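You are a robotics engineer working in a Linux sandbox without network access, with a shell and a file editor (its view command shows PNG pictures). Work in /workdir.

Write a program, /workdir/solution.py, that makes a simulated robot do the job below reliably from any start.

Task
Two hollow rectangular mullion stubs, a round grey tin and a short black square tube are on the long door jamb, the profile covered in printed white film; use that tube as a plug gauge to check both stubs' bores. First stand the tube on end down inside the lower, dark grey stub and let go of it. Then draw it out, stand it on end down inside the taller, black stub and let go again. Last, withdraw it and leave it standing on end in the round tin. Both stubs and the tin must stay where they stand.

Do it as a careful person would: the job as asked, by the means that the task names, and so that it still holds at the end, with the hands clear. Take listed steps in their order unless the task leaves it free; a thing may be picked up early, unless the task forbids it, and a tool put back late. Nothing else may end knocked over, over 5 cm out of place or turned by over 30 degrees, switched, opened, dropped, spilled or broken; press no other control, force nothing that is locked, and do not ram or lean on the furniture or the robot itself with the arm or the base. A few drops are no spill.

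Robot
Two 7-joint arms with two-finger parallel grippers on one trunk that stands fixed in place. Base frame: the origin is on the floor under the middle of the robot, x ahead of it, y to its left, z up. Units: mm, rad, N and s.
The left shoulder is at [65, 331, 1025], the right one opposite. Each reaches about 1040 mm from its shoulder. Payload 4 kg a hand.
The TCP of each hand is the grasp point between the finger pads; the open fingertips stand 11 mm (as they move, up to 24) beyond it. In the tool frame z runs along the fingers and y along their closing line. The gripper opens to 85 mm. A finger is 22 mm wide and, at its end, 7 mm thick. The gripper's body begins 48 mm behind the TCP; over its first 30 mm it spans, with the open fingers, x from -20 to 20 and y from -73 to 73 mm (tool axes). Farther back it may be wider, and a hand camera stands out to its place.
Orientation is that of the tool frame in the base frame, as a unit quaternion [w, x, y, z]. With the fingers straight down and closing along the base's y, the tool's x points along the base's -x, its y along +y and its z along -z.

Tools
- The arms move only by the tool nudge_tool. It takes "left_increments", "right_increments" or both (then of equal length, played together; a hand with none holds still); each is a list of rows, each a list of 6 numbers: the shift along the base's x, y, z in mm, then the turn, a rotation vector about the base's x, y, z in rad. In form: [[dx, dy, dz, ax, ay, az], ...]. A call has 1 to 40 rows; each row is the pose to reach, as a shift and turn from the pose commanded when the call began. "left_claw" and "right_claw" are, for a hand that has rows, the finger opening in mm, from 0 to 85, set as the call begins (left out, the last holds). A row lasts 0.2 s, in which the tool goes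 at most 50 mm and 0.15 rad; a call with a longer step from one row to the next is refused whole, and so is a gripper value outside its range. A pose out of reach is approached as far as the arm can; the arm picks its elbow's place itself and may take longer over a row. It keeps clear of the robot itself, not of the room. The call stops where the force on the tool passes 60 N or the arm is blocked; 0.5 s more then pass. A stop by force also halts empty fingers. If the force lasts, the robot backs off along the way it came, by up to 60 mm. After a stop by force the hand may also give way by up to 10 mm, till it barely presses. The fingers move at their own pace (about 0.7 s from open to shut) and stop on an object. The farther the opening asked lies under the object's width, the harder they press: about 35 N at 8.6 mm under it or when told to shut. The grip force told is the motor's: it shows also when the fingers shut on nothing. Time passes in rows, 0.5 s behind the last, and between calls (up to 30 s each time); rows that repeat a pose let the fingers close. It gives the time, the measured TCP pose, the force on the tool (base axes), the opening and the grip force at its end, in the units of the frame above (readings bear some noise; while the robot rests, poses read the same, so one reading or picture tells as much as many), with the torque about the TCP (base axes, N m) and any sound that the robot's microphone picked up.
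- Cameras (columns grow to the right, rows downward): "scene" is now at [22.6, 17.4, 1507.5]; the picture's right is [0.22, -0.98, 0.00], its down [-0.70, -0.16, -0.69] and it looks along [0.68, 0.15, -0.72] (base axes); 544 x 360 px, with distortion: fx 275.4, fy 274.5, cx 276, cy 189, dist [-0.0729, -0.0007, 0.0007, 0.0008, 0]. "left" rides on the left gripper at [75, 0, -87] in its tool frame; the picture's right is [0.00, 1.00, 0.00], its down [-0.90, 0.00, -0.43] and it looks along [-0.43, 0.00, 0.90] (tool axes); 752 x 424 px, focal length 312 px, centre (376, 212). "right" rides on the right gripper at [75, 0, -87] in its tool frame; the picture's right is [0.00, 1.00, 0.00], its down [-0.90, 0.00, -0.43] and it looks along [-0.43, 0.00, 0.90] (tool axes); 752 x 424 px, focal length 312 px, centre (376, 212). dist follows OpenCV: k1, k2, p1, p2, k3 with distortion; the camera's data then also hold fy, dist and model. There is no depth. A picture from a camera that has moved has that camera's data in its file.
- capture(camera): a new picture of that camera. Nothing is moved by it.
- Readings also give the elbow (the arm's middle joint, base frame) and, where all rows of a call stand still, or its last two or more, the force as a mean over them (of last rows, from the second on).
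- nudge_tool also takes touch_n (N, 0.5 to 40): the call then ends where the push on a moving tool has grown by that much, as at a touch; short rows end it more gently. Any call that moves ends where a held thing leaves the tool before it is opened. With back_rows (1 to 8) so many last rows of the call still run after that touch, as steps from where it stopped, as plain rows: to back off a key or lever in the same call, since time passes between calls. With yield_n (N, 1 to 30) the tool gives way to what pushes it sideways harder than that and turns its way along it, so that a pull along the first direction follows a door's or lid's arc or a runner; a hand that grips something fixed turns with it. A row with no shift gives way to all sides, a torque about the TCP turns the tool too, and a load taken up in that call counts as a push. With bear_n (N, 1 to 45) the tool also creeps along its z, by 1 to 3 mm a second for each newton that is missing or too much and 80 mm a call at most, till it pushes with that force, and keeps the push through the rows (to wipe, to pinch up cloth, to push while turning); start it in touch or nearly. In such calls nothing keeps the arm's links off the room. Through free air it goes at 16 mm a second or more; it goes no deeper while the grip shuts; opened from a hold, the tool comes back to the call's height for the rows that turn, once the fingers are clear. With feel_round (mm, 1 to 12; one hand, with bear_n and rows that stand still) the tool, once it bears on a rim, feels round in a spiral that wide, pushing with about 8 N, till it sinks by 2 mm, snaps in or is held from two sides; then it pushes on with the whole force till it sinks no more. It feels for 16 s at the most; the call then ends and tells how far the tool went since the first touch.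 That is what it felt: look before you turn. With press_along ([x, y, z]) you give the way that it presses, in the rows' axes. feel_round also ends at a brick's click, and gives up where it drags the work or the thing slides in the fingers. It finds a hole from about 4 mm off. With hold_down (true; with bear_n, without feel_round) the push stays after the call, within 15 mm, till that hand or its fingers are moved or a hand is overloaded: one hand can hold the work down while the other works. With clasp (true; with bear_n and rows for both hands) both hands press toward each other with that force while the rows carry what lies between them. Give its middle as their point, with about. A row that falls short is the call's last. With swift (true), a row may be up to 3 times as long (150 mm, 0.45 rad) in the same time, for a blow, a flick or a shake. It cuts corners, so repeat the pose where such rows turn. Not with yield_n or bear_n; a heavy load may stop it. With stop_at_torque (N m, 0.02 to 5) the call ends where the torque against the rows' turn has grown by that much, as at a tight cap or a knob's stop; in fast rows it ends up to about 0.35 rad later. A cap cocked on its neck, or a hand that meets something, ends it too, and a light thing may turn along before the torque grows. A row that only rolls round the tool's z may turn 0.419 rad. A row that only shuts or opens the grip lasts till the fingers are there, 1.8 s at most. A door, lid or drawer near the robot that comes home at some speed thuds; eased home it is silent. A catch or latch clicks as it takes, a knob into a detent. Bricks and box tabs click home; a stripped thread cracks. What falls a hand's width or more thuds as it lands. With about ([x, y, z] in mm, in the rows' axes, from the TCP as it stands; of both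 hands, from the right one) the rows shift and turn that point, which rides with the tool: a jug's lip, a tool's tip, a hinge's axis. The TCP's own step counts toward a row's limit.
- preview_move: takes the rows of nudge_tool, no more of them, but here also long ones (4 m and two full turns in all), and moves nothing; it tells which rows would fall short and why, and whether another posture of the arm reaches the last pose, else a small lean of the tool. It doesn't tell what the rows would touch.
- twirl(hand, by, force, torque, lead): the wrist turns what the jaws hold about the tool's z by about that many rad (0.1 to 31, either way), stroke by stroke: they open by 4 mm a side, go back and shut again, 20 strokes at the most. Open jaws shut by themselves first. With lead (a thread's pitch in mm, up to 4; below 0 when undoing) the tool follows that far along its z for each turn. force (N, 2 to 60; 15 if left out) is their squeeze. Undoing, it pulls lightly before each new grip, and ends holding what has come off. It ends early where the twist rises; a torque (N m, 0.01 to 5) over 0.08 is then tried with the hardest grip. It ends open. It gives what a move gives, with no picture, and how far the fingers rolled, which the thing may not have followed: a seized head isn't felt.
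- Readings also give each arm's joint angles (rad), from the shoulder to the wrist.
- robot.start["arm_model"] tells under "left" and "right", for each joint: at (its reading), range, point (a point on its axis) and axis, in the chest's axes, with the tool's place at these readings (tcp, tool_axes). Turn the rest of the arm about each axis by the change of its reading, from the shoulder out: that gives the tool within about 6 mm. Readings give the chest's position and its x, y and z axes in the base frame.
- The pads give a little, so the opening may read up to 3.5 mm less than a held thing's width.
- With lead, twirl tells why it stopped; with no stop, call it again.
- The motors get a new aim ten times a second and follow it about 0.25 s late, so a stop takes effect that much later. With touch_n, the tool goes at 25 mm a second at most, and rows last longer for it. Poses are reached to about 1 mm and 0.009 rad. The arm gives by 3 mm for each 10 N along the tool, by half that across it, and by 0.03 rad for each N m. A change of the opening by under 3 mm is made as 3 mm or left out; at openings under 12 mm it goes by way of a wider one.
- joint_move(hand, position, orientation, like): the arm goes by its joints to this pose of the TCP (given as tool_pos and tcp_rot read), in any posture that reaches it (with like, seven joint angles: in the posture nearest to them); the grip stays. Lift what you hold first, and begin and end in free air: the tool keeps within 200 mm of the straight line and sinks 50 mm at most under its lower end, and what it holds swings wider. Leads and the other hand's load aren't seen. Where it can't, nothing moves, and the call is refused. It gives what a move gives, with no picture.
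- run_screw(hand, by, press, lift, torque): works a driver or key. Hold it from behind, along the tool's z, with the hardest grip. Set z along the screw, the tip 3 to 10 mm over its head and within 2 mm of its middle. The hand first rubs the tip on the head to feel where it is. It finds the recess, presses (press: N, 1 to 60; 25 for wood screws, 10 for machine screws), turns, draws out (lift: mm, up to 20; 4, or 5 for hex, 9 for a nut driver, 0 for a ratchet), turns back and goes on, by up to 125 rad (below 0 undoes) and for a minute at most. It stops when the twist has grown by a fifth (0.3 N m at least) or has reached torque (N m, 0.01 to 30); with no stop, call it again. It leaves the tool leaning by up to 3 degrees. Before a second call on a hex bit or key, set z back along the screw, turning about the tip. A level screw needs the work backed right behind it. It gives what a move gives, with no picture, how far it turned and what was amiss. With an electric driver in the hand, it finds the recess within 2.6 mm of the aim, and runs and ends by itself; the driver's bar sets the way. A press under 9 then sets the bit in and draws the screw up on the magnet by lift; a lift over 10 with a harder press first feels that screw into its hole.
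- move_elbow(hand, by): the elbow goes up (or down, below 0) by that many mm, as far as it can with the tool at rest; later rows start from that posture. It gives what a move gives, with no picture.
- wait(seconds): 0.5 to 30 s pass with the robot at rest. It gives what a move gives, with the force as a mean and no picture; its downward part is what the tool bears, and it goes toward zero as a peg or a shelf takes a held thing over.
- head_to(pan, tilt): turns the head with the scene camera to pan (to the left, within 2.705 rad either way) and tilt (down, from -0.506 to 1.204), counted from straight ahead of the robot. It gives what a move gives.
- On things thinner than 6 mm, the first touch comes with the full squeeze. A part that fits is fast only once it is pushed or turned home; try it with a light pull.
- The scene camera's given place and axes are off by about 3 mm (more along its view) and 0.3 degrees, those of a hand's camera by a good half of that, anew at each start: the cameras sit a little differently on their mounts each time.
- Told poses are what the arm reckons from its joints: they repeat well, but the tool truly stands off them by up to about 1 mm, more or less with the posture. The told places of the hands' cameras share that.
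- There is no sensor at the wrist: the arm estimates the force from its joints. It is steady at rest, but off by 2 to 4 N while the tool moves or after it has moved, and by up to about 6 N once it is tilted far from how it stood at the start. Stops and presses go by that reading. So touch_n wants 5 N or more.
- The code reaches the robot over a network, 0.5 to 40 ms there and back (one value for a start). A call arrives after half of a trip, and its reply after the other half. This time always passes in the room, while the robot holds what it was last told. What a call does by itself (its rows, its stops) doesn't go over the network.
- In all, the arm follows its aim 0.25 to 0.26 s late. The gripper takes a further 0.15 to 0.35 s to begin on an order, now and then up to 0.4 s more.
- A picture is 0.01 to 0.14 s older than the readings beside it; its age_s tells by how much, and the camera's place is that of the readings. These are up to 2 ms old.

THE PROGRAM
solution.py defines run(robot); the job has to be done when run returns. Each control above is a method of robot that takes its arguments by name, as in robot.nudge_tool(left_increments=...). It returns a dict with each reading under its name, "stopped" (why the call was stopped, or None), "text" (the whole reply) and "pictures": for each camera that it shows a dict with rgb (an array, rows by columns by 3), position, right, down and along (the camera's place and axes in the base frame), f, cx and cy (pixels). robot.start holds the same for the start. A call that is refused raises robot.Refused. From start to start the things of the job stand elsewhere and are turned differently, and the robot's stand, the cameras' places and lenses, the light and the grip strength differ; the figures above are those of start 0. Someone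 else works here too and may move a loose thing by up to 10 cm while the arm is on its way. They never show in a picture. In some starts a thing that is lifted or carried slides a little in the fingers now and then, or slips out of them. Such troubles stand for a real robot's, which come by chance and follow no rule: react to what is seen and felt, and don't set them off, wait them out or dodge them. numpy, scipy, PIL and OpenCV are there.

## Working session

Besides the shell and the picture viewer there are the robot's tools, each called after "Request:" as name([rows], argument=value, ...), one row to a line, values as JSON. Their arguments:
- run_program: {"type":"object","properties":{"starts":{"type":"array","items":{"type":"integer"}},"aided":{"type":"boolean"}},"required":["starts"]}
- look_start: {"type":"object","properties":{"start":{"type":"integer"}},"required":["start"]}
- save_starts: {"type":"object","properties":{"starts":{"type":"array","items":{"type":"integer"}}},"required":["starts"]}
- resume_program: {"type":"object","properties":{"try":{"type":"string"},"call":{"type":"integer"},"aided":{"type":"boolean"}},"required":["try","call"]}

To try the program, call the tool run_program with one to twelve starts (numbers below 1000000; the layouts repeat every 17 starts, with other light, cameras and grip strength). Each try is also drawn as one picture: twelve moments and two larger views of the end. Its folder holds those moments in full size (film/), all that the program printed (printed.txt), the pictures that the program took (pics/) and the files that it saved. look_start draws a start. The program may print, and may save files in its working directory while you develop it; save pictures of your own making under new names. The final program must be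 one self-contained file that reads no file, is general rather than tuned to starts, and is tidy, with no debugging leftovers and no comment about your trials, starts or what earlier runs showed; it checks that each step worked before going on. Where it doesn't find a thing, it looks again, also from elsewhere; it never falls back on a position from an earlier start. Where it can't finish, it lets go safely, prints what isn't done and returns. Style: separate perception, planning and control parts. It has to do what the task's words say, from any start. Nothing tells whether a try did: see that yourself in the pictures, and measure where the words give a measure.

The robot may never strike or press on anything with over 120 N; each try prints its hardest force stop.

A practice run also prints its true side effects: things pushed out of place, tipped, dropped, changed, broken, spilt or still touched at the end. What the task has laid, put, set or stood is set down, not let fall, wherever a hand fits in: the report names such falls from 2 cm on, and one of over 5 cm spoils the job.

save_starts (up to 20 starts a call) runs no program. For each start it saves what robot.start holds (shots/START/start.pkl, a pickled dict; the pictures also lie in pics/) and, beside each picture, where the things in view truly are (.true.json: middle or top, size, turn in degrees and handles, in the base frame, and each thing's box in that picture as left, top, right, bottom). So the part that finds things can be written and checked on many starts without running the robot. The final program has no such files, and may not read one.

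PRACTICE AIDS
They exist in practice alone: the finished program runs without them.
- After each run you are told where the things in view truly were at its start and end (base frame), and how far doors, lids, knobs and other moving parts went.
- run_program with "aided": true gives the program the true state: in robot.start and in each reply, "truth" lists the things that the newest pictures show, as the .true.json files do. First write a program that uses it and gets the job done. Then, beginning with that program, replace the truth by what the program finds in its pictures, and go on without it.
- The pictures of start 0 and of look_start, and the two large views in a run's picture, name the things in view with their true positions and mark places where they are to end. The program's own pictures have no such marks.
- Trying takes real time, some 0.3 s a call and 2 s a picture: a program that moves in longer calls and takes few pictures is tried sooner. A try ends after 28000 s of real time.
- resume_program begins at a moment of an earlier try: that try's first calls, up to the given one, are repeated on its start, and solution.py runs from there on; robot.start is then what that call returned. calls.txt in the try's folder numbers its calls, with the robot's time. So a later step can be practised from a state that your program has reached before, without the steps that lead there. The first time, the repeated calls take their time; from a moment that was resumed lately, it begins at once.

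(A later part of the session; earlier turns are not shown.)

Request:
run_program(starts=[0,1,2,5,6,7,8,9,10,12,15,16], aided=true)

```text
start 0: the program ran to its end; ended at 95 s after 62 calls; force stops 0; side effects: none; picture: runs/004_start0/film.png
truly, at the start (base frame, mm): square tube offcut middle [443.0, 326.0, 990.0], turned 40.0 degrees; short mullion stub bore top [252.0, 112.0, 975.0], turned -44.0 degrees; black mullion stub bore top [365.0, 230.0, 975.0], turned 167.0 degrees; scrap tin top [547.0, 387.0, 979.0], turned 136.0 degrees; short mullion stub middle [255.0, 109.0, 997.0], turned -44.0 degrees; black mullion stub middle [361.0, 231.0, 1007.0], turned 167.0 degrees; scrap tin middle [547.0, 387.0, 1005.0], turned 136.0 degrees; jamb end channel middle [160.0, 16.0, 959.0], slid to 7.0 (shut 0.0, open 20.0); white wedge middle [594.0, 99.0, 935.0], turned -45.0 degrees; front jamb screw middle [636.0, 495.0, 964.0], turned -45.0 degrees
truly, at the end (base frame, mm): square tube offcut middle [547.0, 388.0, 1054.0], turned 150.0 degrees; short mullion stub bore top [252.0, 112.0, 975.0], turned -44.0 degrees; scrap tin top [547.0, 387.0, 979.0], turned 136.0 degrees; scrap tin middle [547.0, 387.0, 1005.0], turned 136.0 degrees; black mullion stub middle [361.0, 231.0, 1007.0], turned 167.0 degrees; door jamb profile middle [718.0, 577.0, 952.0], turned -45.0 degrees; pale grey cover trim middle [813.0, 436.0, 940.0], turned -45.0 degrees; rear jamb screw middle [742.0, 601.0, 964.0], turned -45.0 degrees; white wedge middle [594.0, 99.0, 935.0], turned -45.0 degrees; jamb end channel middle [160.0, 16.0, 959.0], slid to 7.0 (shut 0.0, open 20.0); short mullion stub middle [255.0, 109.0, 997.0], turned -44.0 degrees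; driver bit middle [431.0, -243.0, 810.0], turned 49.0 degrees; driver bit middle [439.0, -250.0, 810.0], turned 49.0 degrees; long grey offcut middle [372.0, -336.0, 805.0], turned -35.0 degrees; short black offcut middle [464.0, -203.0, 812.0], turned 61.0 degrees; tall white offcut middle [480.0, -253.0, 815.0], turned -26.0 degrees
truly, parts that move: jamb end channel slides from 0 (shut) to 20 (open) mm: 7 at the start, 7 to 7 on the way, 7 at the end; steel air screwdriver trigger slides from 0 (shut) to 6 (open) mm: -0 at the start, -0 to -0 on the way, -0 at the end; steel air screwdriver direction switch slides from 0 (shut) to 12 (open) mm: 0 at the start, 0 to 0 on the way, 0 at the end
9 phi 12 [ 1.04  0.   42.  ]
 70.7 rise     err [-0.1  0.  -0.1] 0.003 F [0.9, 0.8, -1.1] w 58.4 0.1 q [ 0.39  0.02  0.08  1.46  0.    1.67 -0.09] | tube [365.0, 231.0, 1050.0] 167.0 90 inhand [ -0.6  -0.7 116.7]  
 75.9 ready    err [-0.5  0.3  0.3] 0.006 F [-0.4, -1.0, 0.6] w 58.4 0.0 q [ 0.34  0.05  0.03  1.4  -0.    1.69  1.49] | tube [365.0, 231.0, 1050.0] 167.0 90 inhand [ -2.5  13.8 125.2]  
      like [0.31 0.05 0.   1.39 0.   1.7  1.48]
 76.9 hover    err [ 0.9 -0.4 -0.2] 0.008 F [1.0, -0.3, 1.7] w 58.4 0.0 q [ 0.46  0.05 -0.06  1.43  0.21  1.72  1.31] | tube [365.0, 231.0, 1050.0] 167.0 90 inhand [ 24.1   0.3 116.1]  
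 78.0 down     err [-0.6  0.  -0.7] 0.004 F [0.0, -1.0, 0.8] w 58.4 0.0 q [ 0.45  0.05 -0.06  1.57  0.2   1.58  1.28] | tube [365.0, 231.0, 1050.0] 167.0 90 inhand [14.6 -0.8 74.9]  
 79.9 down     err [0.3 0.1 0.4] 0.004 F [-0.6, 0.5, 1.2] w 58.4 0.0 q [ 0.44  0.06 -0.06  1.67  0.2   1.48  1.26] | tube [365.0, 231.0, 1050.0] 167.0 90 inhand [ 7.9  0.2 41.7]  
 81.8 shut     err [0.  0.1 0.4] 0.008 F [0.4, -1.2, -0.9] w 31.1 34.1 q [ 0.44  0.05 -0.07  1.68  0.21  1.47  1.26] | tube [365.0, 231.0, 1050.0] 167.0 90 inhand [ 8.2  0.4 42. ]  
 83.5 lift     err [ 0.1 -0.2 -0.3] 0.003 F [0.9, 1.0, -1.3] w 31.1 33.7 q [ 0.44  0.05 -0.07  1.4   0.21  1.75  1.32] | tube [365.0, 231.0, 1139.0] 167.0 90 inhand [ 7.7  0.2 42. ]  
 86.0 carry    err [0.3 1.  0.5] 0.007 F [-1.0, -0.9, -0.1] w 31.1 34.1 q [0.04 0.35 0.09 1.   0.15 1.67 2.15] | tube [547.0, 388.0, 1140.0] 151.0 90 inhand [ 8.1  0.4 41.7]  
 86.7 align    err [-1.  -0.6  0.1] 0.007 F [-0.3, -0.6, -0.8] w 31.1 34.4 q [0.05 0.36 0.09 1.   0.15 1.68 2.15] | tube [546.0, 387.0, 1139.0] 150.0 90 inhand [ 7.3  0.1 42.5]  
 87.4 low      err [ 0.  -0.6 -0.6] 0.004 F [0.4, 0.2, -0.9] w 31.1 34.4 q [0.05 0.35 0.08 1.06 0.15 1.62 2.14] | tube [547.0, 387.0, 1127.0] 150.0 90 inhand [ 7.4  0.4 41.8]  
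 92.2 insert  stopped in row 21 (left hand): the force on the tool changed by as muc err [-0.2  0.5 20.6] 0.003 F [-0.6, -0.3, 1.8] w 31.1 34.2 q [0.04 0.34 0.07 1.3  0.16 1.39 2.1 ] | tube [547.0, 388.0, 1054.0] 150.0 90 inhand [ 7.4  0.1 42. ]  
 93.3 open     err [ 0.  -0.1  0. ] 0.0 F [-0.3, -0.5, 1.4] w 58.4 0.0 q [0.04 0.34 0.07 1.3  0.16 1.39 2.1 ] | tube [547.0, 388.0, 1054.0] 150.0 90 inhand [ 7.3  0.1 42. ]  
 94.6 away     err [ 0.4 -0.1 -0.5] 0.004 F [-0.8, 0.7, -0.5] w 58.4 0.1 q [0.04 0.35 0.07 1.04 0.15 1.64 2.14] | tube [547.0, 388.0, 1054.0] 150.0 90 inhand [ 22.7   1.  116.1]

start 1: the program ran to its end; ended at 94 s after 62 calls; force stops 0; side effects: none; picture: runs/004_start1/film.png
truly, at the start (base frame, mm): square tube offcut middle [439.0, 313.0, 990.0], turned -169.0 degrees; short mullion stub bore top [252.0, 112.0, 975.0], turned -44.0 degrees; black mullion stub bore top [336.0, 184.0, 975.0], turned -100.0 degrees; scrap tin top [546.0, 399.0, 979.0], turned 60.0 degrees; short mullion stub middle [255.0, 109.0, 997.0], turned -44.0 degrees; black mullion stub middle [336.0, 180.0, 1007.0], turned -100.0 degrees; scrap tin middle [546.0, 399.0, 1005.0], turned 60.0 degrees; jamb end channel middle [160.0, 16.0, 959.0], slid to 7.0 (shut 0.0, open 20.0); white wedge middle [594.0, 99.0, 935.0], turned -45.0 degrees; front jamb screw middle [636.0, 495.0, 964.0], turned -45.0 degrees; black head profile middle [260.0, 794.0, 952.0], turned -45.0 degrees
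truly, at the end (base frame, mm): square tube offcut middle [546.0, 399.0, 1054.0], turned 30.0 degrees; short mullion stub bore top [252.0, 112.0, 975.0], turned -44.0 degrees; scrap tin top [546.0, 399.0, 979.0], turned 60.0 degrees; scrap tin middle [546.0, 399.0, 1005.0], turned 60.0 degrees; front jamb screw middle [636.0, 495.0, 964.0], turned -45.0 degrees; door jamb profile middle [718.0, 577.0, 952.0], turned -45.0 degrees; black mullion stub middle [336.0, 180.0, 1007.0], turned -100.0 degrees; pale grey cover trim middle [813.0, 436.0, 940.0], turned -45.0 degrees; white wedge middle [594.0, 99.0, 935.0], turned -45.0 degrees; jamb end channel middle [160.0, 16.0, 959.0], slid to 7.0 (shut 0.0, open 20.0); short mullion stub middle [255.0, 109.0, 997.0], turned -44.0 degrees; driver bit middle [431.0, -243.0, 810.0], turned 49.0 degrees; driver bit middle [439.0, -250.0, 810.0], turned 49.0 degrees; long grey offcut middle [372.0, -336.0, 805.0], turned -35.0 degrees; small bit box middle [435.0, -247.0, 807.0], turned -41.0 degrees; short black offcut middle [464.0, -203.0, 812.0], turned 61.0 degrees
truly, parts that move: jamb end channel slides from 0 (shut) to 20 (open) mm: 7 at the start, 7 to 7 on the way, 7 at the end; steel air screwdriver trigger slides from 0 (shut) to 6 (open) mm: -0 at the start, -0 to -0 on the way, -0 at the end
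.   0.3] 0.002 F [-1.6, 2.1, -0.7] w 58.5 0.0 q [ 0.38 -0.   -0.1   1.47  0.    1.67 -1.88] | tube [337.0, 183.0, 1050.0] -10.0 90 inhand [ -0.9   1.7 117.1]  
 74.2 ready    err [-0.2  0.   0. ] 0.005 F [-1.9, 0.2, -0.8] w 58.5 0.0 q [ 0.05  0.05 -0.46  1.4   0.02  1.69 -1.9 ] | tube [337.0, 183.0, 1050.0] -10.0 90 inhand [  2.4 -11.7 125. ]  
      like [ 0.04  0.05 -0.46  1.4   0.02  1.7  -1.9 ]
 75.1 hover    err [ 0.2 -0.6  0. ] 0.005 F [-0.7, -0.8, -0.6] w 58.5 0.1 q [-0.08 -0.02 -0.34  1.51 -0.22  1.64 -1.67] | tube [337.0, 183.0, 1050.0] -10.0 90 inhand [ 24.7  -0.2 116.2]  
 76.3 down     err [0.2 0.6 0. ] 0.006 F [-1.4, -1.0, 1.0] w 58.5 0.1 q [-0.08 -0.02 -0.34  1.64 -0.22  1.51 -1.64] | tube [337.0, 183.0, 1050.0] -10.0 90 inhand [14.7  0.2 75.6]  
 78.4 down     err [-0.4  0.2 -0.6] 0.004 F [-0.8, -1.5, 1.1] w 58.5 0.0 q [-0.08 -0.02 -0.34  1.75 -0.22  1.39 -1.63] | tube [337.0, 183.0, 1050.0] -10.0 90 inhand [ 7.3  0.3 40.8]  
 80.3 shut     err [-0.1  0.   0.7] 0.0 F [-0.4, -1.0, -0.2] w 31.5 40.0 q [-0.08 -0.02 -0.34  1.75 -0.22  1.39 -1.63] | tube [336.0, 183.0, 1050.0] -10.0 90 inhand [ 7.3 -0.6 41.5]  
 82.0 lift     err [-0.5 -0.2 -0.4] 0.003 F [-0.9, 1.1, -2.2] w 31.5 39.6 q [-0.07 -0.02 -0.34  1.47 -0.21  1.67 -1.69] | tube [337.0, 183.0, 1140.0] -10.0 90 inhand [ 7.8  0.5 40.9]  
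 85.2 carry    err [ 1.   0.3 -0.4] 0.005 F [-0.9, -1.4, -1.5] w 31.5 40.0 q [-0.29  0.4  -0.04  0.93 -0.18  1.74 -1.87] | tube [547.0, 399.0, 1139.0] 30.0 90 inhand [ 7.5 -0.3 42. ]  
 86.0 align    err [-0.3 -0.3  0.6] 0.007 F [-0.4, -0.3, -1.9] w 31.5 39.6 q [-0.3   0.4  -0.04  0.93 -0.19  1.75 -1.87] | tube [546.0, 398.0, 1140.0] 30.0 91 inhand [ 7.4 -0.  42. ]  
 86.7 low      err [ 0.3 -0.2  0.3] 0.003 F [0.0, -0.4, -0.1] w 31.5 39.8 q [-0.3   0.4  -0.04  0.98 -0.19  1.71 -1.87] | tube [546.0, 399.0, 1128.0] 30.0 90 inhand [ 8.  -0.1 41.5]  
 91.5 insert  stopped in row 21 (left hand): the force on the tool changed by as muc err [-0.7  0.1 20.1] 0.003 F [-0.7, -0.5, 1.4] w 31.5 39.5 q [-0.3   0.38 -0.04  1.24 -0.19  1.46 -1.82] | tube [545.0, 399.0, 1054.0] 30.0 90 inhand [ 7.8 -0.3 41.4]  
 92.8 open     err [ 0.   0.  -0.1] 0.0 F [-0.5, -0.4, 1.0] w 58.0 0.0 q [-0.3   0.38 -0.04  1.24 -0.19  1.46 -1.82] | tube [546.0, 399.0, 1054.0] 30.0 90 inhand [ 7.2  0.6 41.4]  
 94.2 away     err [-0.1 -0.4 -0.2] 0.005 F [-0.5, -0.5, -0.4] w 58.0 0.1 q [-0.28  0.4  -0.02  0.98 -0.19  1.71 -1.87] | tube [546.0, 399.0, 1054.0] 30.0 90 inhand [ 23.6  -0.1 116.2]

start 2: the program ran to its end; ended at 98 s after 62 calls; force stops 0; side effects: none; picture: runs/004_start2/film.png
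truly, at the start (base frame, mm): square tube offcut middle [509.0, 368.0, 990.0], turned 45.0 degrees; short mullion stub bore top [287.0, 147.0, 975.0], turned -44.0 degrees; black mullion stub bore top [358.0, 226.0, 975.0], turned 117.0 degrees; scrap tin top [582.0, 424.0, 979.0], turned -51.0 degrees; short mullion stub middle [290.0, 144.0, 997.0], turned -44.0 degrees; black mullion stub middle [356.0, 230.0, 1007.0], turned 117.0 degrees; jamb end channel middle [196.0, 51.0, 959.0], slid to 7.0 (shut 0.0, open 20.0); scrap tin middle [582.0, 424.0, 1005.0], turned -51.0 degrees; white wedge middle [629.0, 134.0, 935.0], turned -45.0 degrees
truly, at the end (base frame, mm): square tube offcut middle [582.0, 425.0, 1054.0], turned -150.0 degrees; short mullion stub bore top [287.0, 147.0, 975.0], turned -44.0 degrees; black mullion stub bore top [358.0, 226.0, 975.0], turned 117.0 degrees; scrap tin top [582.0, 424.0, 979.0], turned -50.0 degrees; scrap tin middle [582.0, 424.0, 1005.0], turned -50.0 degrees; front jamb screw middle [672.0, 530.0, 964.0], turned -45.0 degrees; black mullion stub middle [356.0, 230.0, 1007.0], turned 117.0 degrees; door jamb profile middle [754.0, 612.0, 952.0], turned -45.0 degrees; rear jamb screw middle [778.0, 636.0, 964.0], turned -45.0 degrees; pale grey cover trim middle [848.0, 471.0, 940.0], turned -45.0 degrees; white wedge middle [629.0, 134.0, 935.0], turned -45.0 degrees; jamb end channel middle [196.0, 51.0, 959.0], slid to 7.0 (shut 0.0, open 20.0); long grey offcut middle [407.0, -301.0, 805.0], turned -35.0 degrees; driver bit middle [466.0, -208.0, 810.0], turned 49.0 degrees; driver bit middle [474.0, -215.0, 810.0], turned 49.0 degrees; long thin white offcut middle [414.0, -349.0, 802.0], turned -30.0 degrees
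truly, parts that move: jamb end channel slides from 0 (shut) to 20 (open) mm: 7 at the start, 7 to 7 on the way, 7 at the end; steel air screwdriver trigger slides from 0 (shut) to 6 (open) mm: -0 at the start, -0 to -0 on the way, -0 at the end; steel air screwdriver direction switch slides from 0 (shut) to 12 (open) mm: 0 at the start, 0 to 0 on the way, 0 at the end
1  0.  -0.2] 0.0 F [1.1, 0.8, -2.1] w 58.0 0.0 q [ 0.31  0.01 -0.02  1.46 -0.    1.68  0.77] | tube [358.0, 225.0, 1050.0] -153.0 90 inhand [  1.   -0.  117.4]  
 77.9 ready    err [-0.1 -0.1  0.4] 0.004 F [0.6, 1.9, 0.0] w 58.0 0.0 q [ 0.04  0.04 -0.32  1.4   0.02  1.7   2.31] | tube [358.0, 225.0, 1050.0] -153.0 90 inhand [  6.5   8.2 125.4]  
      like [-0.1   0.05 -0.46  1.4   0.02  1.7   2.31]
 78.9 hover    err [ 0.4 -0.3  0.1] 0.007 F [1.0, 1.1, -2.1] w 58.0 0.1 q [ 0.08 -0.09 -0.37  1.56  0.13  1.54  2.23] | tube [358.0, 225.0, 1050.0] -153.0 90 inhand [ 23.3   0.4 116.6]  
 80.0 down     err [-0.2  0.6 -0.6] 0.006 F [1.2, 1.6, 0.7] w 58.0 0.0 q [ 0.08 -0.09 -0.38  1.7   0.14  1.4   2.2 ] | tube [358.0, 225.0, 1050.0] -153.0 90 inhand [15.2 -0.8 74.9]  
 82.0 down     err [ 0.2 -0.4  0.3] 0.008 F [0.5, 1.4, -0.6] w 58.0 0.0 q [ 0.09 -0.08 -0.38  1.8   0.14  1.29  2.17] | tube [358.0, 225.0, 1050.0] -153.0 90 inhand [ 7.9  0.7 41.6]  
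 83.9 shut     err [-0.1  0.2  0.1] 0.0 F [0.3, 1.4, -0.5] w 31.2 26.6 q [ 0.08 -0.08 -0.38  1.8   0.14  1.29  2.17] | tube [359.0, 225.0, 1050.0] -153.0 90 inhand [ 7.1 -0.  41.8]  
 85.6 lift     err [-0.8 -0.1 -0.2] 0.009 F [1.6, 1.7, -2.3] w 31.2 26.7 q [ 0.09 -0.08 -0.36  1.52  0.13  1.58  2.22] | tube [357.0, 225.0, 1139.0] -153.0 90 inhand [ 7.7  0.2 42.1]  
 88.6 carry    err [0.9 0.8 0. ] 0.009 F [1.4, 2.2, -2.6] w 31.2 26.0 q [-0.2   0.4  -0.11  0.93  0.13  1.61  2.74] | tube [583.0, 425.0, 1140.0] -151.0 89 inhand [ 7.6  0.  41.3]  
 89.4 align    err [-0.1  0.   0. ] 0.008 F [-0.5, 2.7, -1.0] w 31.2 26.4 q [-0.2   0.4  -0.11  0.95  0.13  1.6   2.73] | tube [583.0, 424.0, 1140.0] -150.0 90 inhand [ 7.  -0.3 41.5]  
 90.3 low      err [-0.4 -0.9  0.2] 0.003 F [0.3, 2.4, 0.3] w 31.2 26.9 q [-0.2   0.4  -0.12  0.98  0.13  1.57  2.72] | tube [582.0, 424.0, 1128.0] -150.0 89 inhand [ 6.9  0.5 41.7]  
 95.2 insert  stopped in row 21 (left hand): the force on the tool changed by as muc err [ 0.   0.4 20.6] 0.004 F [-0.2, 1.3, 0.4] w 31.2 26.1 q [-0.22  0.39 -0.13  1.24  0.14  1.33  2.7 ] | tube [582.0, 425.0, 1054.0] -150.0 90 inhand [ 7.4  0.5 42. ]  
 96.5 open     err [ 0.   0.  -0.1] 0.0 F [0.2, 1.4, 0.2] w 58.3 0.1 q [-0.21  0.39 -0.13  1.24  0.14  1.33  2.7 ] | tube [582.0, 425.0, 1054.0] -150.0 90 inhand [ 7.4  0.5 41.9]  
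 97.9 away     err [-0.1 -1.2 -0.1] 0.004 F [1.2, 3.2, -1.0] w 58.3 0.1 q [-0.2   0.4  -0.13  0.97  0.14  1.58  2.72] | tube [582.0, 425.0, 1054.0] -150.0 90 inhand [ 22.1   1.7 116.7]

start 5: the program ran to its end; ended at 96 s after 62 calls; force stops 0; side effects: none; picture: runs/004_start5/film.png
truly, at the start (base frame, mm): square tube offcut middle [472.0, 274.0, 990.0], turned 20.0 degrees; short mullion stub bore top [287.0, 76.0, 975.0], turned -44.0 degrees; black mullion stub bore top [371.0, 150.0, 975.0], turned 16.0 degrees; scrap tin top [581.0, 377.0, 979.0], turned -124.0 degrees; short mullion stub middle [290.0, 73.0, 997.0], turned -44.0 degrees; black mullion stub middle [375.0, 151.0, 1007.0], turned 16.0 degrees; scrap tin middle [581.0, 377.0, 1005.0], turned -124.0 degrees; jamb end channel middle [196.0, -20.0, 959.0], slid to 7.0 (shut 0.0, open 20.0); front jamb screw middle [672.0, 460.0, 964.0], turned -45.0 degrees; white wedge middle [629.0, 64.0, 935.0], turned -45.0 degrees; black head profile middle [295.0, 758.0, 952.0], turned -45.0 degrees
truly, at the end (base frame, mm): square tube offcut middle [580.0, 378.0, 1054.0], turned 120.0 degrees; short mullion stub bore top [287.0, 76.0, 975.0], turned -44.0 degrees; black mullion stub bore top [371.0, 150.0, 975.0], turned 17.0 degrees; scrap tin top [581.0, 377.0, 979.0], turned -124.0 degrees; scrap tin middle [581.0, 377.0, 1005.0], turned -124.0 degrees; door jamb profile middle [754.0, 542.0, 952.0], turned -45.0 degrees; black mullion stub middle [375.0, 151.0, 1007.0], turned 17.0 degrees; rear jamb screw middle [778.0, 566.0, 964.0], turned -45.0 degrees; pale grey cover trim middle [848.0, 401.0, 940.0], turned -45.0 degrees; jamb end channel middle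 [196.0, -20.0, 959.0], slid to 7.0 (shut 0.0, open 20.0); short mullion stub middle [290.0, 73.0, 997.0], turned -44.0 degrees; white wedge middle [629.0, 64.0, 935.0], turned -45.0 degrees; driver bit middle [466.0, -278.0, 810.0], turned 49.0 degrees; driver bit middle [474.0, -286.0, 810.0], turned 49.0 degrees; long grey offcut middle [407.0, -371.0, 805.0], turned -35.0 degrees; short black offcut middle [500.0, -239.0, 812.0], turned 61.0 degrees
truly, parts that move: jamb end channel slides from 0 (shut) to 20 (open) mm: 7 at the start, 7 to 7 on the way, 7 at the end
2 [ 1.04  0.   42.  ]
 75.0 rise     err [0. 0. 0.] 0.0 F [0.0, -0.6, -0.4] w 58.4 0.1 q [ 0.48  0.12 -0.05  1.35  0.    1.68  2.32] | tube [372.0, 149.0, 1050.0] 107.0 90 inhand [ -1.2  -2.  116.6]  
 75.8 ready    err [-0.   0.6  0.1] 0.004 F [-0.6, -0.8, 0.2] w 58.4 0.1 q [ 0.48  0.12 -0.05  1.32  0.    1.7   2.32] | tube [372.0, 149.0, 1050.0] 107.0 90 inhand [ -0.9  -0.1 125.1]  
      like [ 0.53  0.12  0.    1.32 -0.    1.7   2.32]
 76.7 hover    err [ 0.1 -1.   0.2] 0.005 F [-0.1, 0.5, 1.6] w 58.4 0.0 q [ 0.57  0.02 -0.11  1.46  0.18  1.54  2.17] | tube [372.0, 149.0, 1050.0] 107.0 90 inhand [ 23.2   0.8 116.7]  
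 77.9 down     err [-0.1  0.5 -0.5] 0.01 F [-1.6, -0.7, 0.6] w 58.4 0.0 q [ 0.56  0.02 -0.12  1.61  0.18  1.4   2.15] | tube [372.0, 149.0, 1050.0] 107.0 90 inhand [15.2 -1.1 75. ]  
 79.8 down     err [0.3 0.  0. ] 0.005 F [-1.6, 0.7, 0.6] w 58.4 0.0 q [ 0.56  0.03 -0.12  1.71  0.18  1.29  2.13] | tube [372.0, 149.0, 1050.0] 107.0 90 inhand [ 7.9  0.2 41.2]  
 81.7 shut     err [0.  0.1 0.2] 0.002 F [-1.6, 0.8, 0.8] w 31.2 26.1 q [ 0.56  0.02 -0.12  1.71  0.18  1.29  2.13] | tube [372.0, 149.0, 1050.0] 107.0 90 inhand [ 8.   0.2 41.4]  
 83.4 lift     err [-0.4  0.2  0.1] 0.007 F [0.2, 0.6, -1.1] w 31.2 26.3 q [ 0.55  0.02 -0.12  1.42  0.17  1.58  2.19] | tube [371.0, 149.0, 1140.0] 107.0 90 inhand [ 8.2 -0.2 41.3]  
 86.8 carry    err [ 0.   0.  -0.6] 0.011 F [-1.5, -0.7, -0.8] w 31.2 26.5 q [ 0.09  0.37  0.23  0.99 -0.    1.59  2.73] | tube [581.0, 377.0, 1139.0] 120.0 89 inhand [ 8.2  0.3 41.6]  
 87.5 align    err [ 0.1 -0.3 -0.1] 0.003 F [0.0, -0.9, 0.3] w 31.2 26.4 q [0.09 0.39 0.23 0.96 0.   1.61 2.73] | tube [580.0, 377.0, 1140.0] 120.0 90 inhand [ 8.4  0.7 41. ]  
 88.3 low      err [ 0.2 -0.3  0.7] 0.003 F [-2.8, -0.3, 0.3] w 31.2 26.7 q [0.1  0.38 0.22 1.01 0.   1.57 2.72] | tube [581.0, 377.0, 1129.0] 120.0 90 inhand [ 7.7  0.3 41. ]  
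 93.2 insert  stopped in row 22 (left hand): the force on the tool changed by as muc err [-0.2 -0.2 20.2] 0.008 F [-1.3, 0.9, 0.5] w 31.2 26.3 q [0.1  0.37 0.2  1.27 0.02 1.33 2.69] | tube [580.0, 377.0, 1054.0] 120.0 90 inhand [ 8.3  0.5 41.4]  
 94.5 open     err [ 0.  -0.1  0. ] 0.0 F [-1.2, 0.6, 0.0] w 58.0 0.1 q [0.1  0.37 0.2  1.27 0.02 1.33 2.69] | tube [580.0, 378.0, 1054.0] 120.0 90 inhand [ 7.7  1.4 41.5]  
 95.9 away     err [-0.4  0.4 -0.2] 0.001 F [-2.1, -0.4, -0.7] w 58.0 0.2 q [0.08 0.38 0.19 1.01 0.02 1.57 2.72] | tube [580.0, 378.0, 1054.0] 120.0 90 inhand [ 23.9   0.8 116.2]

start 6: the program ran to its end; ended at 99 s after 62 calls; force stops 0; side effects: none; picture: runs/004_start6/film.png
truly, at the start (base frame, mm): square tube offcut middle [509.0, 297.0, 990.0], turned 45.0 degrees; short mullion stub bore top [287.0, 76.0, 975.0], turned -44.0 degrees; black mullion stub bore top [386.0, 180.0, 975.0], turned -45.0 degrees; scrap tin top [615.0, 403.0, 979.0], turned -45.0 degrees; black mullion stub middle [389.0, 177.0, 1007.0], turned -45.0 degrees; short mullion stub middle [290.0, 73.0, 997.0], turned -44.0 degrees; white wedge middle [629.0, 64.0, 935.0], turned -45.0 degrees; jamb end channel middle [196.0, -20.0, 959.0], slid to 7.0 (shut 0.0, open 20.0); scrap tin middle [615.0, 403.0, 1005.0], turned -45.0 degrees; black head profile middle [295.0, 758.0, 952.0], turned -45.0 degrees; front jamb screw middle [672.0, 460.0, 964.0], turned -45.0 degrees
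truly, at the end (base frame, mm): square tube offcut middle [615.0, 402.0, 1054.0], turned 150.0 degrees; short mullion stub bore top [287.0, 76.0, 975.0], turned -44.0 degrees; black mullion stub bore top [386.0, 180.0, 975.0], turned -45.0 degrees; scrap tin top [615.0, 403.0, 979.0], turned -45.0 degrees; scrap tin middle [615.0, 403.0, 1005.0], turned -45.0 degrees; front jamb screw middle [672.0, 460.0, 964.0], turned -45.0 degrees; door jamb profile middle [754.0, 542.0, 952.0], turned -45.0 degrees; rear jamb screw middle [778.0, 566.0, 964.0], turned -45.0 degrees; pale grey cover trim middle [848.0, 401.0, 940.0], turned -45.0 degrees; black mullion stub middle [389.0, 177.0, 1007.0], turned -45.0 degrees; jamb end channel middle [196.0, -20.0, 959.0], slid to 7.0 (shut 0.0, open 20.0); short mullion stub middle [290.0, 73.0, 997.0], turned -44.0 degrees; white wedge middle [629.0, 64.0, 935.0], turned -45.0 degrees; yellow-faced mallet middle [911.0, 302.0, 946.0], turned -47.0 degrees; driver bit middle [466.0, -278.0, 810.0], turned 49.0 degrees; driver bit middle [474.0, -286.0, 810.0], turned 49.0 degrees
truly, parts that move: jamb end channel slides from 0 (shut) to 20 (open) mm: 7 at the start, 7 to 7 on the way, 7 at the end
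rr [ 0.   0.  -0.1] 0.002 F [0.9, -2.0, 0.3] w 58.4 0.0 q [ 0.43  0.11 -0.    1.35  0.    1.68  0.36] | tube [386.0, 180.0, 1050.0] 135.0 90 inhand [  0.8  -0.1 117. ]  
 79.4 ready    err [ 0.3  0.1 -0.2] 0.006 F [-1.2, 0.3, -0.2] w 58.4 0.1 q [ 0.51  0.11  0.09  1.33 -0.01  1.7  -2.68] | tube [386.0, 180.0, 1050.0] 135.0 90 inhand [ -0.8  -0.5 124.8]  
      like [ 0.43  0.11  0.    1.33 -0.    1.7  -2.69]
 80.5 hover    err [0.2 0.2 0.2] 0.01 F [0.2, -3.1, 0.0] w 58.4 0.1 q [ 0.47 -0.03  0.12  1.52 -0.09  1.47 -2.71] | tube [386.0, 180.0, 1050.0] 135.0 90 inhand [ 23.2   0.5 116.7]  
 81.6 down     err [-0.4 -0.3  0.5] 0.006 F [-0.9, -0.8, -0.5] w 58.4 0.1 q [ 0.47 -0.04  0.11  1.66 -0.08  1.33 -2.7 ] | tube [386.0, 180.0, 1050.0] 135.0 90 inhand [15.4  0.2 76. ]  
 83.7 down     err [-0.2  0.2 -0.8] 0.002 F [0.8, 0.2, 1.1] w 58.4 0.0 q [ 0.46 -0.03  0.1   1.77 -0.09  1.22 -2.69] | tube [386.0, 180.0, 1050.0] 135.0 90 inhand [ 7.3 -0.1 40.6]  
 85.5 shut     err [0.  0.  0.1] 0.0 F [0.7, 0.1, 1.1] w 32.0 29.4 q [ 0.46 -0.03  0.1   1.77 -0.09  1.22 -2.69] | tube [386.0, 180.0, 1050.0] 135.0 90 inhand [ 7.3 -0.1 40.7]  
 87.5 lift     err [-0.3 -0.1  0.1] 0.004 F [0.3, -2.4, -1.6] w 32.0 29.5 q [ 0.45 -0.03  0.1   1.48 -0.09  1.51 -2.71] | tube [386.0, 179.0, 1141.0] 135.0 91 inhand [ 6.8 -0.3 40.6]  
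 90.7 carry    err [ 0.1  0.1 -0.6] 0.004 F [0.9, -0.4, -2.8] w 32.0 28.8 q [-0.08  0.52  0.31  0.75 -0.31  1.74 -2.36] | tube [615.0, 403.0, 1140.0] 151.0 90 inhand [ 7.5 -0.2 40.7]  
 91.4 align    err [ 0.1 -0.2  1.3] 0.006 F [0.6, -0.6, -2.3] w 31.7 29.4 q [-0.08  0.52  0.31  0.75 -0.31  1.74 -2.36] | tube [615.0, 403.0, 1142.0] 151.0 90 inhand [ 7.9 -0.1 40.6]  
 92.1 low      err [ 0.5  0.4 -0.6] 0.008 F [-1.3, -1.3, -0.4] w 31.7 29.8 q [-0.08  0.52  0.3   0.8  -0.31  1.7  -2.34] | tube [615.0, 403.0, 1128.0] 150.0 90 inhand [ 7.7 -0.4 40.7]  
 97.0 insert  stopped in row 22 (left hand): the force on the tool changed by as muc err [-0.2 -0.3 19.6] 0.003 F [0.4, -1.2, 0.9] w 31.7 29.3 q [-0.04  0.48  0.31  1.1  -0.3   1.44 -2.29] | tube [615.0, 402.0, 1054.0] 150.0 90 inhand [ 7.2 -0.6 41. ]  
 98.1 open     err [0.  0.1 0. ] 0.0 F [0.4, -1.1, 0.6] w 58.1 0.1 q [-0.04  0.48  0.31  1.1  -0.3   1.44 -2.29] | tube [615.0, 402.0, 1054.0] 150.0 90 inhand [ 7.1 -0.7 41. ]  
 99.4 away     err [-0.3 -0.  -0.3] 0.003 F [-1.1, -0.7, -1.6] w 58.1 0.2 q [-0.07  0.52  0.32  0.79 -0.31  1.71 -2.35] | tube [615.0, 402.0, 1054.0] 150.0 90 inhand [ 22.7  -0.4 116.3]

start 7: the program ran to its end; ended at 97 s after 62 calls; force stops 0; side effects: none; picture: runs/004_start7/film.png
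truly, at the start (base frame, mm): square tube offcut middle [527.0, 304.0, 990.0], turned -93.0 degrees; short mullion stub bore top [322.0, 112.0, 975.0], turned -44.0 degrees; black mullion stub bore top [378.0, 190.0, 975.0], turned -38.0 degrees; scrap tin top [604.0, 428.0, 979.0], turned 137.0 degrees; black mullion stub middle [381.0, 188.0, 1007.0], turned -38.0 degrees; short mullion stub middle [325.0, 109.0, 997.0], turned -44.0 degrees; jamb end channel middle [231.0, 16.0, 959.0], slid to 7.0 (shut 0.0, open 20.0); scrap tin middle [604.0, 428.0, 1005.0], turned 137.0 degrees; white wedge middle [665.0, 99.0, 935.0], turned -45.0 degrees; front jamb screw middle [707.0, 495.0, 964.0], turned -45.0 degrees; black head profile middle [330.0, 794.0, 952.0], turned -45.0 degrees
truly, at the end (base frame, mm): square tube offcut middle [602.0, 428.0, 1054.0], turned -29.0 degrees; short mullion stub bore top [322.0, 112.0, 975.0], turned -44.0 degrees; black mullion stub bore top [378.0, 190.0, 975.0], turned -38.0 degrees; scrap tin top [604.0, 428.0, 979.0], turned 137.0 degrees; scrap tin middle [604.0, 428.0, 1005.0], turned 137.0 degrees; front jamb screw middle [707.0, 495.0, 964.0], turned -45.0 degrees; door jamb profile middle [789.0, 577.0, 952.0], turned -45.0 degrees; pale grey cover trim middle [883.0, 436.0, 940.0], turned -45.0 degrees; black mullion stub middle [381.0, 188.0, 1007.0], turned -38.0 degrees; jamb end channel middle [231.0, 16.0, 959.0], slid to 7.0 (shut 0.0, open 20.0); white wedge middle [665.0, 99.0, 935.0], turned -45.0 degrees; short mullion stub middle [325.0, 109.0, 997.0], turned -44.0 degrees; long grey offcut middle [443.0, -336.0, 805.0], turned -35.0 degrees; driver bit middle [502.0, -243.0, 810.0], turned 49.0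 degrees; driver bit middle [510.0, -250.0, 810.0], turned 49.0 degrees
truly, parts that move: jamb end channel slides from 0 (shut) to 20 (open) mm: 7 at the start, 7 to 7 on the way, 7 at the end
 -0.1 -0.9] 0.002 F [-0.9, 0.5, -0.4] w 58.3 0.1 q [ 0.38  0.08 -0.04  1.39  0.    1.67  0.25] | tube [379.0, 190.0, 1050.0] -38.0 90 inhand [  1.   -1.6 117. ]  
 77.1 ready    err [ 0.1  0.2 -0.3] 0.002 F [0.3, 0.9, -0.1] w 58.3 0.1 q [ 0.39  0.09 -0.03  1.35  0.    1.7   1.82] | tube [379.0, 190.0, 1050.0] -38.0 90 inhand [ -1.   -0.1 124.7]  
      like [ 0.42  0.09  0.    1.35 -0.    1.7   1.82]
 78.0 hover    err [-0.1 -0.6  0.3] 0.004 F [-1.6, 0.4, 1.0] w 58.3 0.0 q [ 0.5   0.06 -0.11  1.42  0.22  1.64  1.64] | tube [379.0, 190.0, 1050.0] -38.0 90 inhand [ 23.4   0.1 116.8]  
 79.2 down     err [-0.1  0.4 -0.4] 0.004 F [-0.7, 1.7, 1.2] w 58.3 0.0 q [ 0.5   0.06 -0.11  1.56  0.22  1.51  1.61] | tube [379.0, 190.0, 1050.0] -38.0 90 inhand [15.3 -0.4 75.1]  
 81.1 down     err [0.  0.1 0.8] 0.007 F [-0.1, -0.4, 0.9] w 58.3 0.0 q [ 0.49  0.07 -0.11  1.66  0.21  1.4   1.61] | tube [379.0, 190.0, 1050.0] -38.0 90 inhand [ 7.8  0.1 42.1]  
 82.5 shut     err [-0.1  0.1 -0.1] 0.0 F [-0.3, -0.3, 0.7] w 31.2 27.4 q [ 0.49  0.07 -0.11  1.66  0.21  1.4   1.61] | tube [379.0, 190.0, 1050.0] -38.0 90 inhand [ 7.8 -0.  42. ]  
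 84.2 lift     err [ 0.4  0.4 -0.7] 0.002 F [-0.1, -0.1, -1.7] w 31.2 27.6 q [ 0.49  0.07 -0.12  1.38  0.22  1.68  1.65] | tube [379.0, 190.0, 1138.0] -37.0 90 inhand [ 8.6  0.1 42.4]  
 87.6 carry    err [-0.3 -0.4  0.1] 0.007 F [-1.6, -0.7, 0.2] w 31.2 27.0 q [-0.02  0.52  0.16  0.74  0.08  1.75  2.27] | tube [603.0, 428.0, 1139.0] -30.0 90 inhand [ 8.   1.  42.4]  
 88.4 align    err [ 0.6 -0.2 -0.7] 0.006 F [-1.7, 2.3, -0.4] w 31.2 27.5 q [-0.02  0.54  0.16  0.72  0.08  1.76  2.26] | tube [604.0, 428.0, 1139.0] -29.0 90 inhand [ 7.9  0.5 41.6]  
 89.1 low      err [-0.5  0.1  1.2] 0.01 F [-0.7, 1.5, -1.9] w 31.2 27.4 q [-0.02  0.51  0.16  0.8   0.09  1.7   2.26] | tube [603.0, 428.0, 1128.0] -30.0 89 inhand [ 8.5  0.7 42.4]  
 94.0 insert  stopped in row 21 (left hand): the force on the tool changed by as muc err [-0.3 -0.6 20.9] 0.007 F [-0.8, -0.3, 2.2] w 31.2 27.3 q [-0.01  0.49  0.14  1.06  0.1   1.47  2.21] | tube [603.0, 428.0, 1054.0] -29.0 90 inhand [ 7.6  0.7 42.2]  
 95.3 open     err [ 0.   0.  -0.1] 0.0 F [-0.6, -0.4, 1.7] w 58.1 0.1 q [-0.01  0.49  0.14  1.06  0.1   1.47  2.21] | tube [602.0, 428.0, 1054.0] -29.0 90 inhand [ 8.1  1.6 42. ]  
 96.6 away     err [ 0.2  0.5 -0.6] 0.003 F [-1.9, 1.5, 0.0] w 58.1 0.0 q [-0.03  0.52  0.13  0.77  0.1   1.72  2.26] | tube [602.0, 428.0, 1054.0] -29.0 90 inhand [ 24.9   1.6 115.5]

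start 8: the program ran to its end; ended at 101 s after 62 calls; force stops 0; side effects: none; picture: runs/004_start8/film.png
truly, at the start (base frame, mm): square tube offcut middle [544.0, 333.0, 990.0], turned 45.0 degrees; short mullion stub bore top [322.0, 112.0, 975.0], turned -44.0 degrees; black mullion stub bore top [446.0, 227.0, 975.0], turned -156.0 degrees; scrap tin top [620.0, 421.0, 979.0], turned -78.0 degrees; short mullion stub middle [325.0, 109.0, 997.0], turned -44.0 degrees; black mullion stub middle [443.0, 225.0, 1007.0], turned -156.0 degrees; jamb end channel middle [231.0, 16.0, 959.0], slid to 7.0 (shut 0.0, open 20.0); scrap tin middle [620.0, 421.0, 1005.0], turned -78.0 degrees; white wedge middle [665.0, 99.0, 935.0], turned -45.0 degrees
truly, at the end (base frame, mm): square tube offcut middle [620.0, 422.0, 1054.0], turned -150.0 degrees; short mullion stub bore top [322.0, 112.0, 975.0], turned -44.0 degrees; scrap tin top [620.0, 421.0, 979.0], turned -78.0 degrees; scrap tin middle [620.0, 421.0, 1005.0], turned -78.0 degrees; black mullion stub middle [443.0, 225.0, 1007.0], turned -156.0 degrees; door jamb profile middle [789.0, 577.0, 952.0], turned -45.0 degrees; rear jamb screw middle [813.0, 601.0, 964.0], turned -45.0 degrees; pale grey cover trim middle [883.0, 436.0, 940.0], turned -45.0 degrees; jamb end channel middle [231.0, 16.0, 959.0], slid to 7.0 (shut 0.0, open 20.0); white wedge middle [665.0, 99.0, 935.0], turned -45.0 degrees; short mullion stub middle [325.0, 109.0, 997.0], turned -44.0 degrees; long grey offcut middle [443.0, -336.0, 805.0], turned -35.0 degrees; driver bit middle [502.0, -243.0, 810.0], turned 49.0 degrees; driver bit middle [510.0, -250.0, 810.0], turned 49.0 degrees
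truly, parts that move: jamb end channel slides from 0 (shut) to 20 (open) mm: 7 at the start, 7 to 7 on the way, 7 at the end
.1  0.1 -0.4] 0.0 F [-1.8, 0.4, 0.2] w 58.5 0.1 q [ 0.36  0.21  0.14  1.23 -0.03  1.7   2.5 ] | tube [446.0, 227.0, 1050.0] -156.0 90 inhand [ -0.2  -0.4 117.1]  
 81.3 ready    err [ 0.2  0.4 -0.5] 0.008 F [-1.4, 0.8, 0.6] w 58.5 0.0 q [-0.06  0.24 -0.46  1.19  0.11  1.73  2.37] | tube [446.0, 227.0, 1050.0] -156.0 90 inhand [ -0.8  -0.8 124.5]  
      like [-0.07  0.24 -0.47  1.19  0.11  1.73  2.36]
 82.2 hover    err [-0.2  0.1  0.1] 0.008 F [-1.6, 0.9, 0.3] w 58.5 0.0 q [-0.03  0.11 -0.47  1.38  0.21  1.52  2.29] | tube [446.0, 227.0, 1050.0] -156.0 90 inhand [ 23.5   0.3 116.6]  
 83.4 down     err [ 0.3 -0.3  0.8] 0.002 F [-1.4, 0.6, 0.1] w 58.5 0.1 q [-0.04  0.11 -0.46  1.51  0.21  1.39  2.28] | tube [446.0, 227.0, 1050.0] -156.0 90 inhand [15.3  0.5 76.3]  
 85.5 down     err [-0.8 -0.2 -0.4] 0.004 F [-1.4, 1.7, 0.8] w 58.5 0.0 q [-0.04  0.12 -0.46  1.62  0.22  1.28  2.26] | tube [446.0, 227.0, 1050.0] -156.0 90 inhand [ 6.8 -0.  41.1]  
 87.4 shut     err [ 0.2 -0.2 -0.1] 0.0 F [-1.1, 1.9, 0.8] w 31.5 22.8 q [-0.04  0.12 -0.46  1.62  0.22  1.28  2.26] | tube [446.0, 227.0, 1050.0] -156.0 90 inhand [ 6.9  0.3 41. ]  
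 89.3 lift     err [0.2 0.3 0.1] 0.008 F [0.0, -0.2, -0.3] w 31.5 23.0 q [-0.02  0.12 -0.46  1.33  0.22  1.57  2.29] | tube [447.0, 228.0, 1141.0] -155.0 90 inhand [ 6.6  0.1 40.6]  
 92.1 carry    err [-0.1  0.  -0.8] 0.005 F [-0.6, 0.3, -0.7] w 31.5 22.9 q [-0.25  0.53 -0.31  0.76  0.26  1.68  2.67] | tube [620.0, 422.0, 1140.0] -150.0 90 inhand [ 7.1  0.8 40.6]  
 92.8 align    err [ 0.  -0.7  0.3] 0.005 F [-1.6, 1.1, 0.4] w 31.5 23.3 q [-0.24  0.53 -0.31  0.74  0.26  1.7   2.67] | tube [620.0, 421.0, 1141.0] -150.0 90 inhand [ 7.1  0.6 40.7]  
 93.6 low      err [0.2 1.  1. ] 0.01 F [-2.1, 0.1, -0.5] w 31.5 23.1 q [-0.26  0.52 -0.31  0.82  0.26  1.64  2.66] | tube [621.0, 423.0, 1130.0] -150.0 90 inhand [ 6.8  0.6 40.5]  
 98.4 insert  stopped in row 21 (left hand): the force on the tool changed by as muc err [-0.7  0.2 19.4] 0.004 F [-0.6, 0.5, 1.5] w 31.5 23.3 q [-0.29  0.5  -0.32  1.09  0.25  1.4   2.62] | tube [620.0, 422.0, 1054.0] -150.0 90 inhand [ 6.5  0.3 40.9]  
 99.6 open     err [0.8 0.3 0.1] 0.0 F [-0.6, 0.9, 1.4] w 57.9 0.1 q [-0.29  0.5  -0.32  1.08  0.25  1.4   2.62] | tube [620.0, 422.0, 1054.0] -150.0 90 inhand [ 7.3  0.4 40.9]  
100.9 away     err [ 0.1 -1.1 -0.6] 0.006 F [-0.8, 1.1, 0.1] w 57.9 0.0 q [-0.25  0.52 -0.31  0.79  0.26  1.66  2.65] | tube [620.0, 422.0, 1054.0] -150.0 90 inhand [ 22.3   2.1 116.1]

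start 9: the program ran to its end; ended at 96 s after 62 calls; force stops 0; side effects: none; picture: runs/004_start9/film.png
truly, at the start (base frame, mm): square tube offcut middle [544.0, 403.0, 990.0], turned 45.0 degrees; short mullion stub bore top [322.0, 182.0, 975.0], turned -44.0 degrees; black mullion stub bore top [456.0, 339.0, 975.0], turned 11.0 degrees; scrap tin top [646.0, 464.0, 979.0], turned -22.0 degrees; black mullion stub middle [460.0, 340.0, 1007.0], turned 11.0 degrees; short mullion stub middle [325.0, 180.0, 997.0], turned -44.0 degrees; jamb end channel middle [231.0, 86.0, 959.0], slid to 7.0 (shut 0.0, open 20.0); scrap tin middle [646.0, 464.0, 1005.0], turned -22.0 degrees; white wedge middle [665.0, 170.0, 935.0], turned -45.0 degrees; front jamb screw middle [707.0, 566.0, 964.0], turned -45.0 degrees; short black offcut middle [535.0, -133.0, 812.0], turned 61.0 degrees; teal tapping block middle [569.0, -123.0, 813.0], turned -25.0 degrees
truly, at the end (base frame, mm): square tube offcut middle [646.0, 465.0, 1054.0], turned -120.0 degrees; scrap tin top [646.0, 464.0, 979.0], turned -22.0 degrees; scrap tin middle [646.0, 464.0, 1005.0], turned -22.0 degrees; front jamb screw middle [707.0, 566.0, 964.0], turned -45.0 degrees; black mullion stub middle [460.0, 340.0, 1007.0], turned 11.0 degrees; door jamb profile middle [789.0, 648.0, 952.0], turned -45.0 degrees; pale grey cover trim middle [884.0, 507.0, 940.0], turned -45.0 degrees; rear jamb screw middle [813.0, 672.0, 964.0], turned -45.0 degrees; white wedge middle [665.0, 170.0, 935.0], turned -45.0 degrees; long grey offcut middle [443.0, -265.0, 805.0], turned -35.0 degrees; yellow-faced mallet middle [946.0, 408.0, 946.0], turned -47.0 degrees; jamb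 end channel middle [231.0, 86.0, 959.0], slid to 7.0 (shut 0.0, open 20.0); long thin white offcut middle [450.0, -314.0, 802.0], turned -30.0 degrees; sponge middle [912.0, 191.0, 946.0]; steel air screwdriver middle [507.0, -339.0, 834.0], turned -27.0 degrees; steel air screwdriver trigger middle [531.0, -298.0, 820.0], slid to -0.0 (shut 0.0, open 6.0)
truly, parts that move: jamb end channel slides from 0 (shut) to 20 (open) mm: 7 at the start, 7 to 7 on the way, 7 at the end; steel air screwdriver trigger slides from 0 (shut) to 6 (open) mm: -0 at the start, -0 to -0 on the way, -0 at the end
  0.  -0.3] 0.0 F [-0.1, 1.5, 0.1] w 58.5 0.0 q [ 0.02  0.2   0.06  1.24 -0.01  1.7  -0.15] | tube [455.0, 339.0, 1050.0] -169.0 90 inhand [ -0.6   0.2 117.3]  
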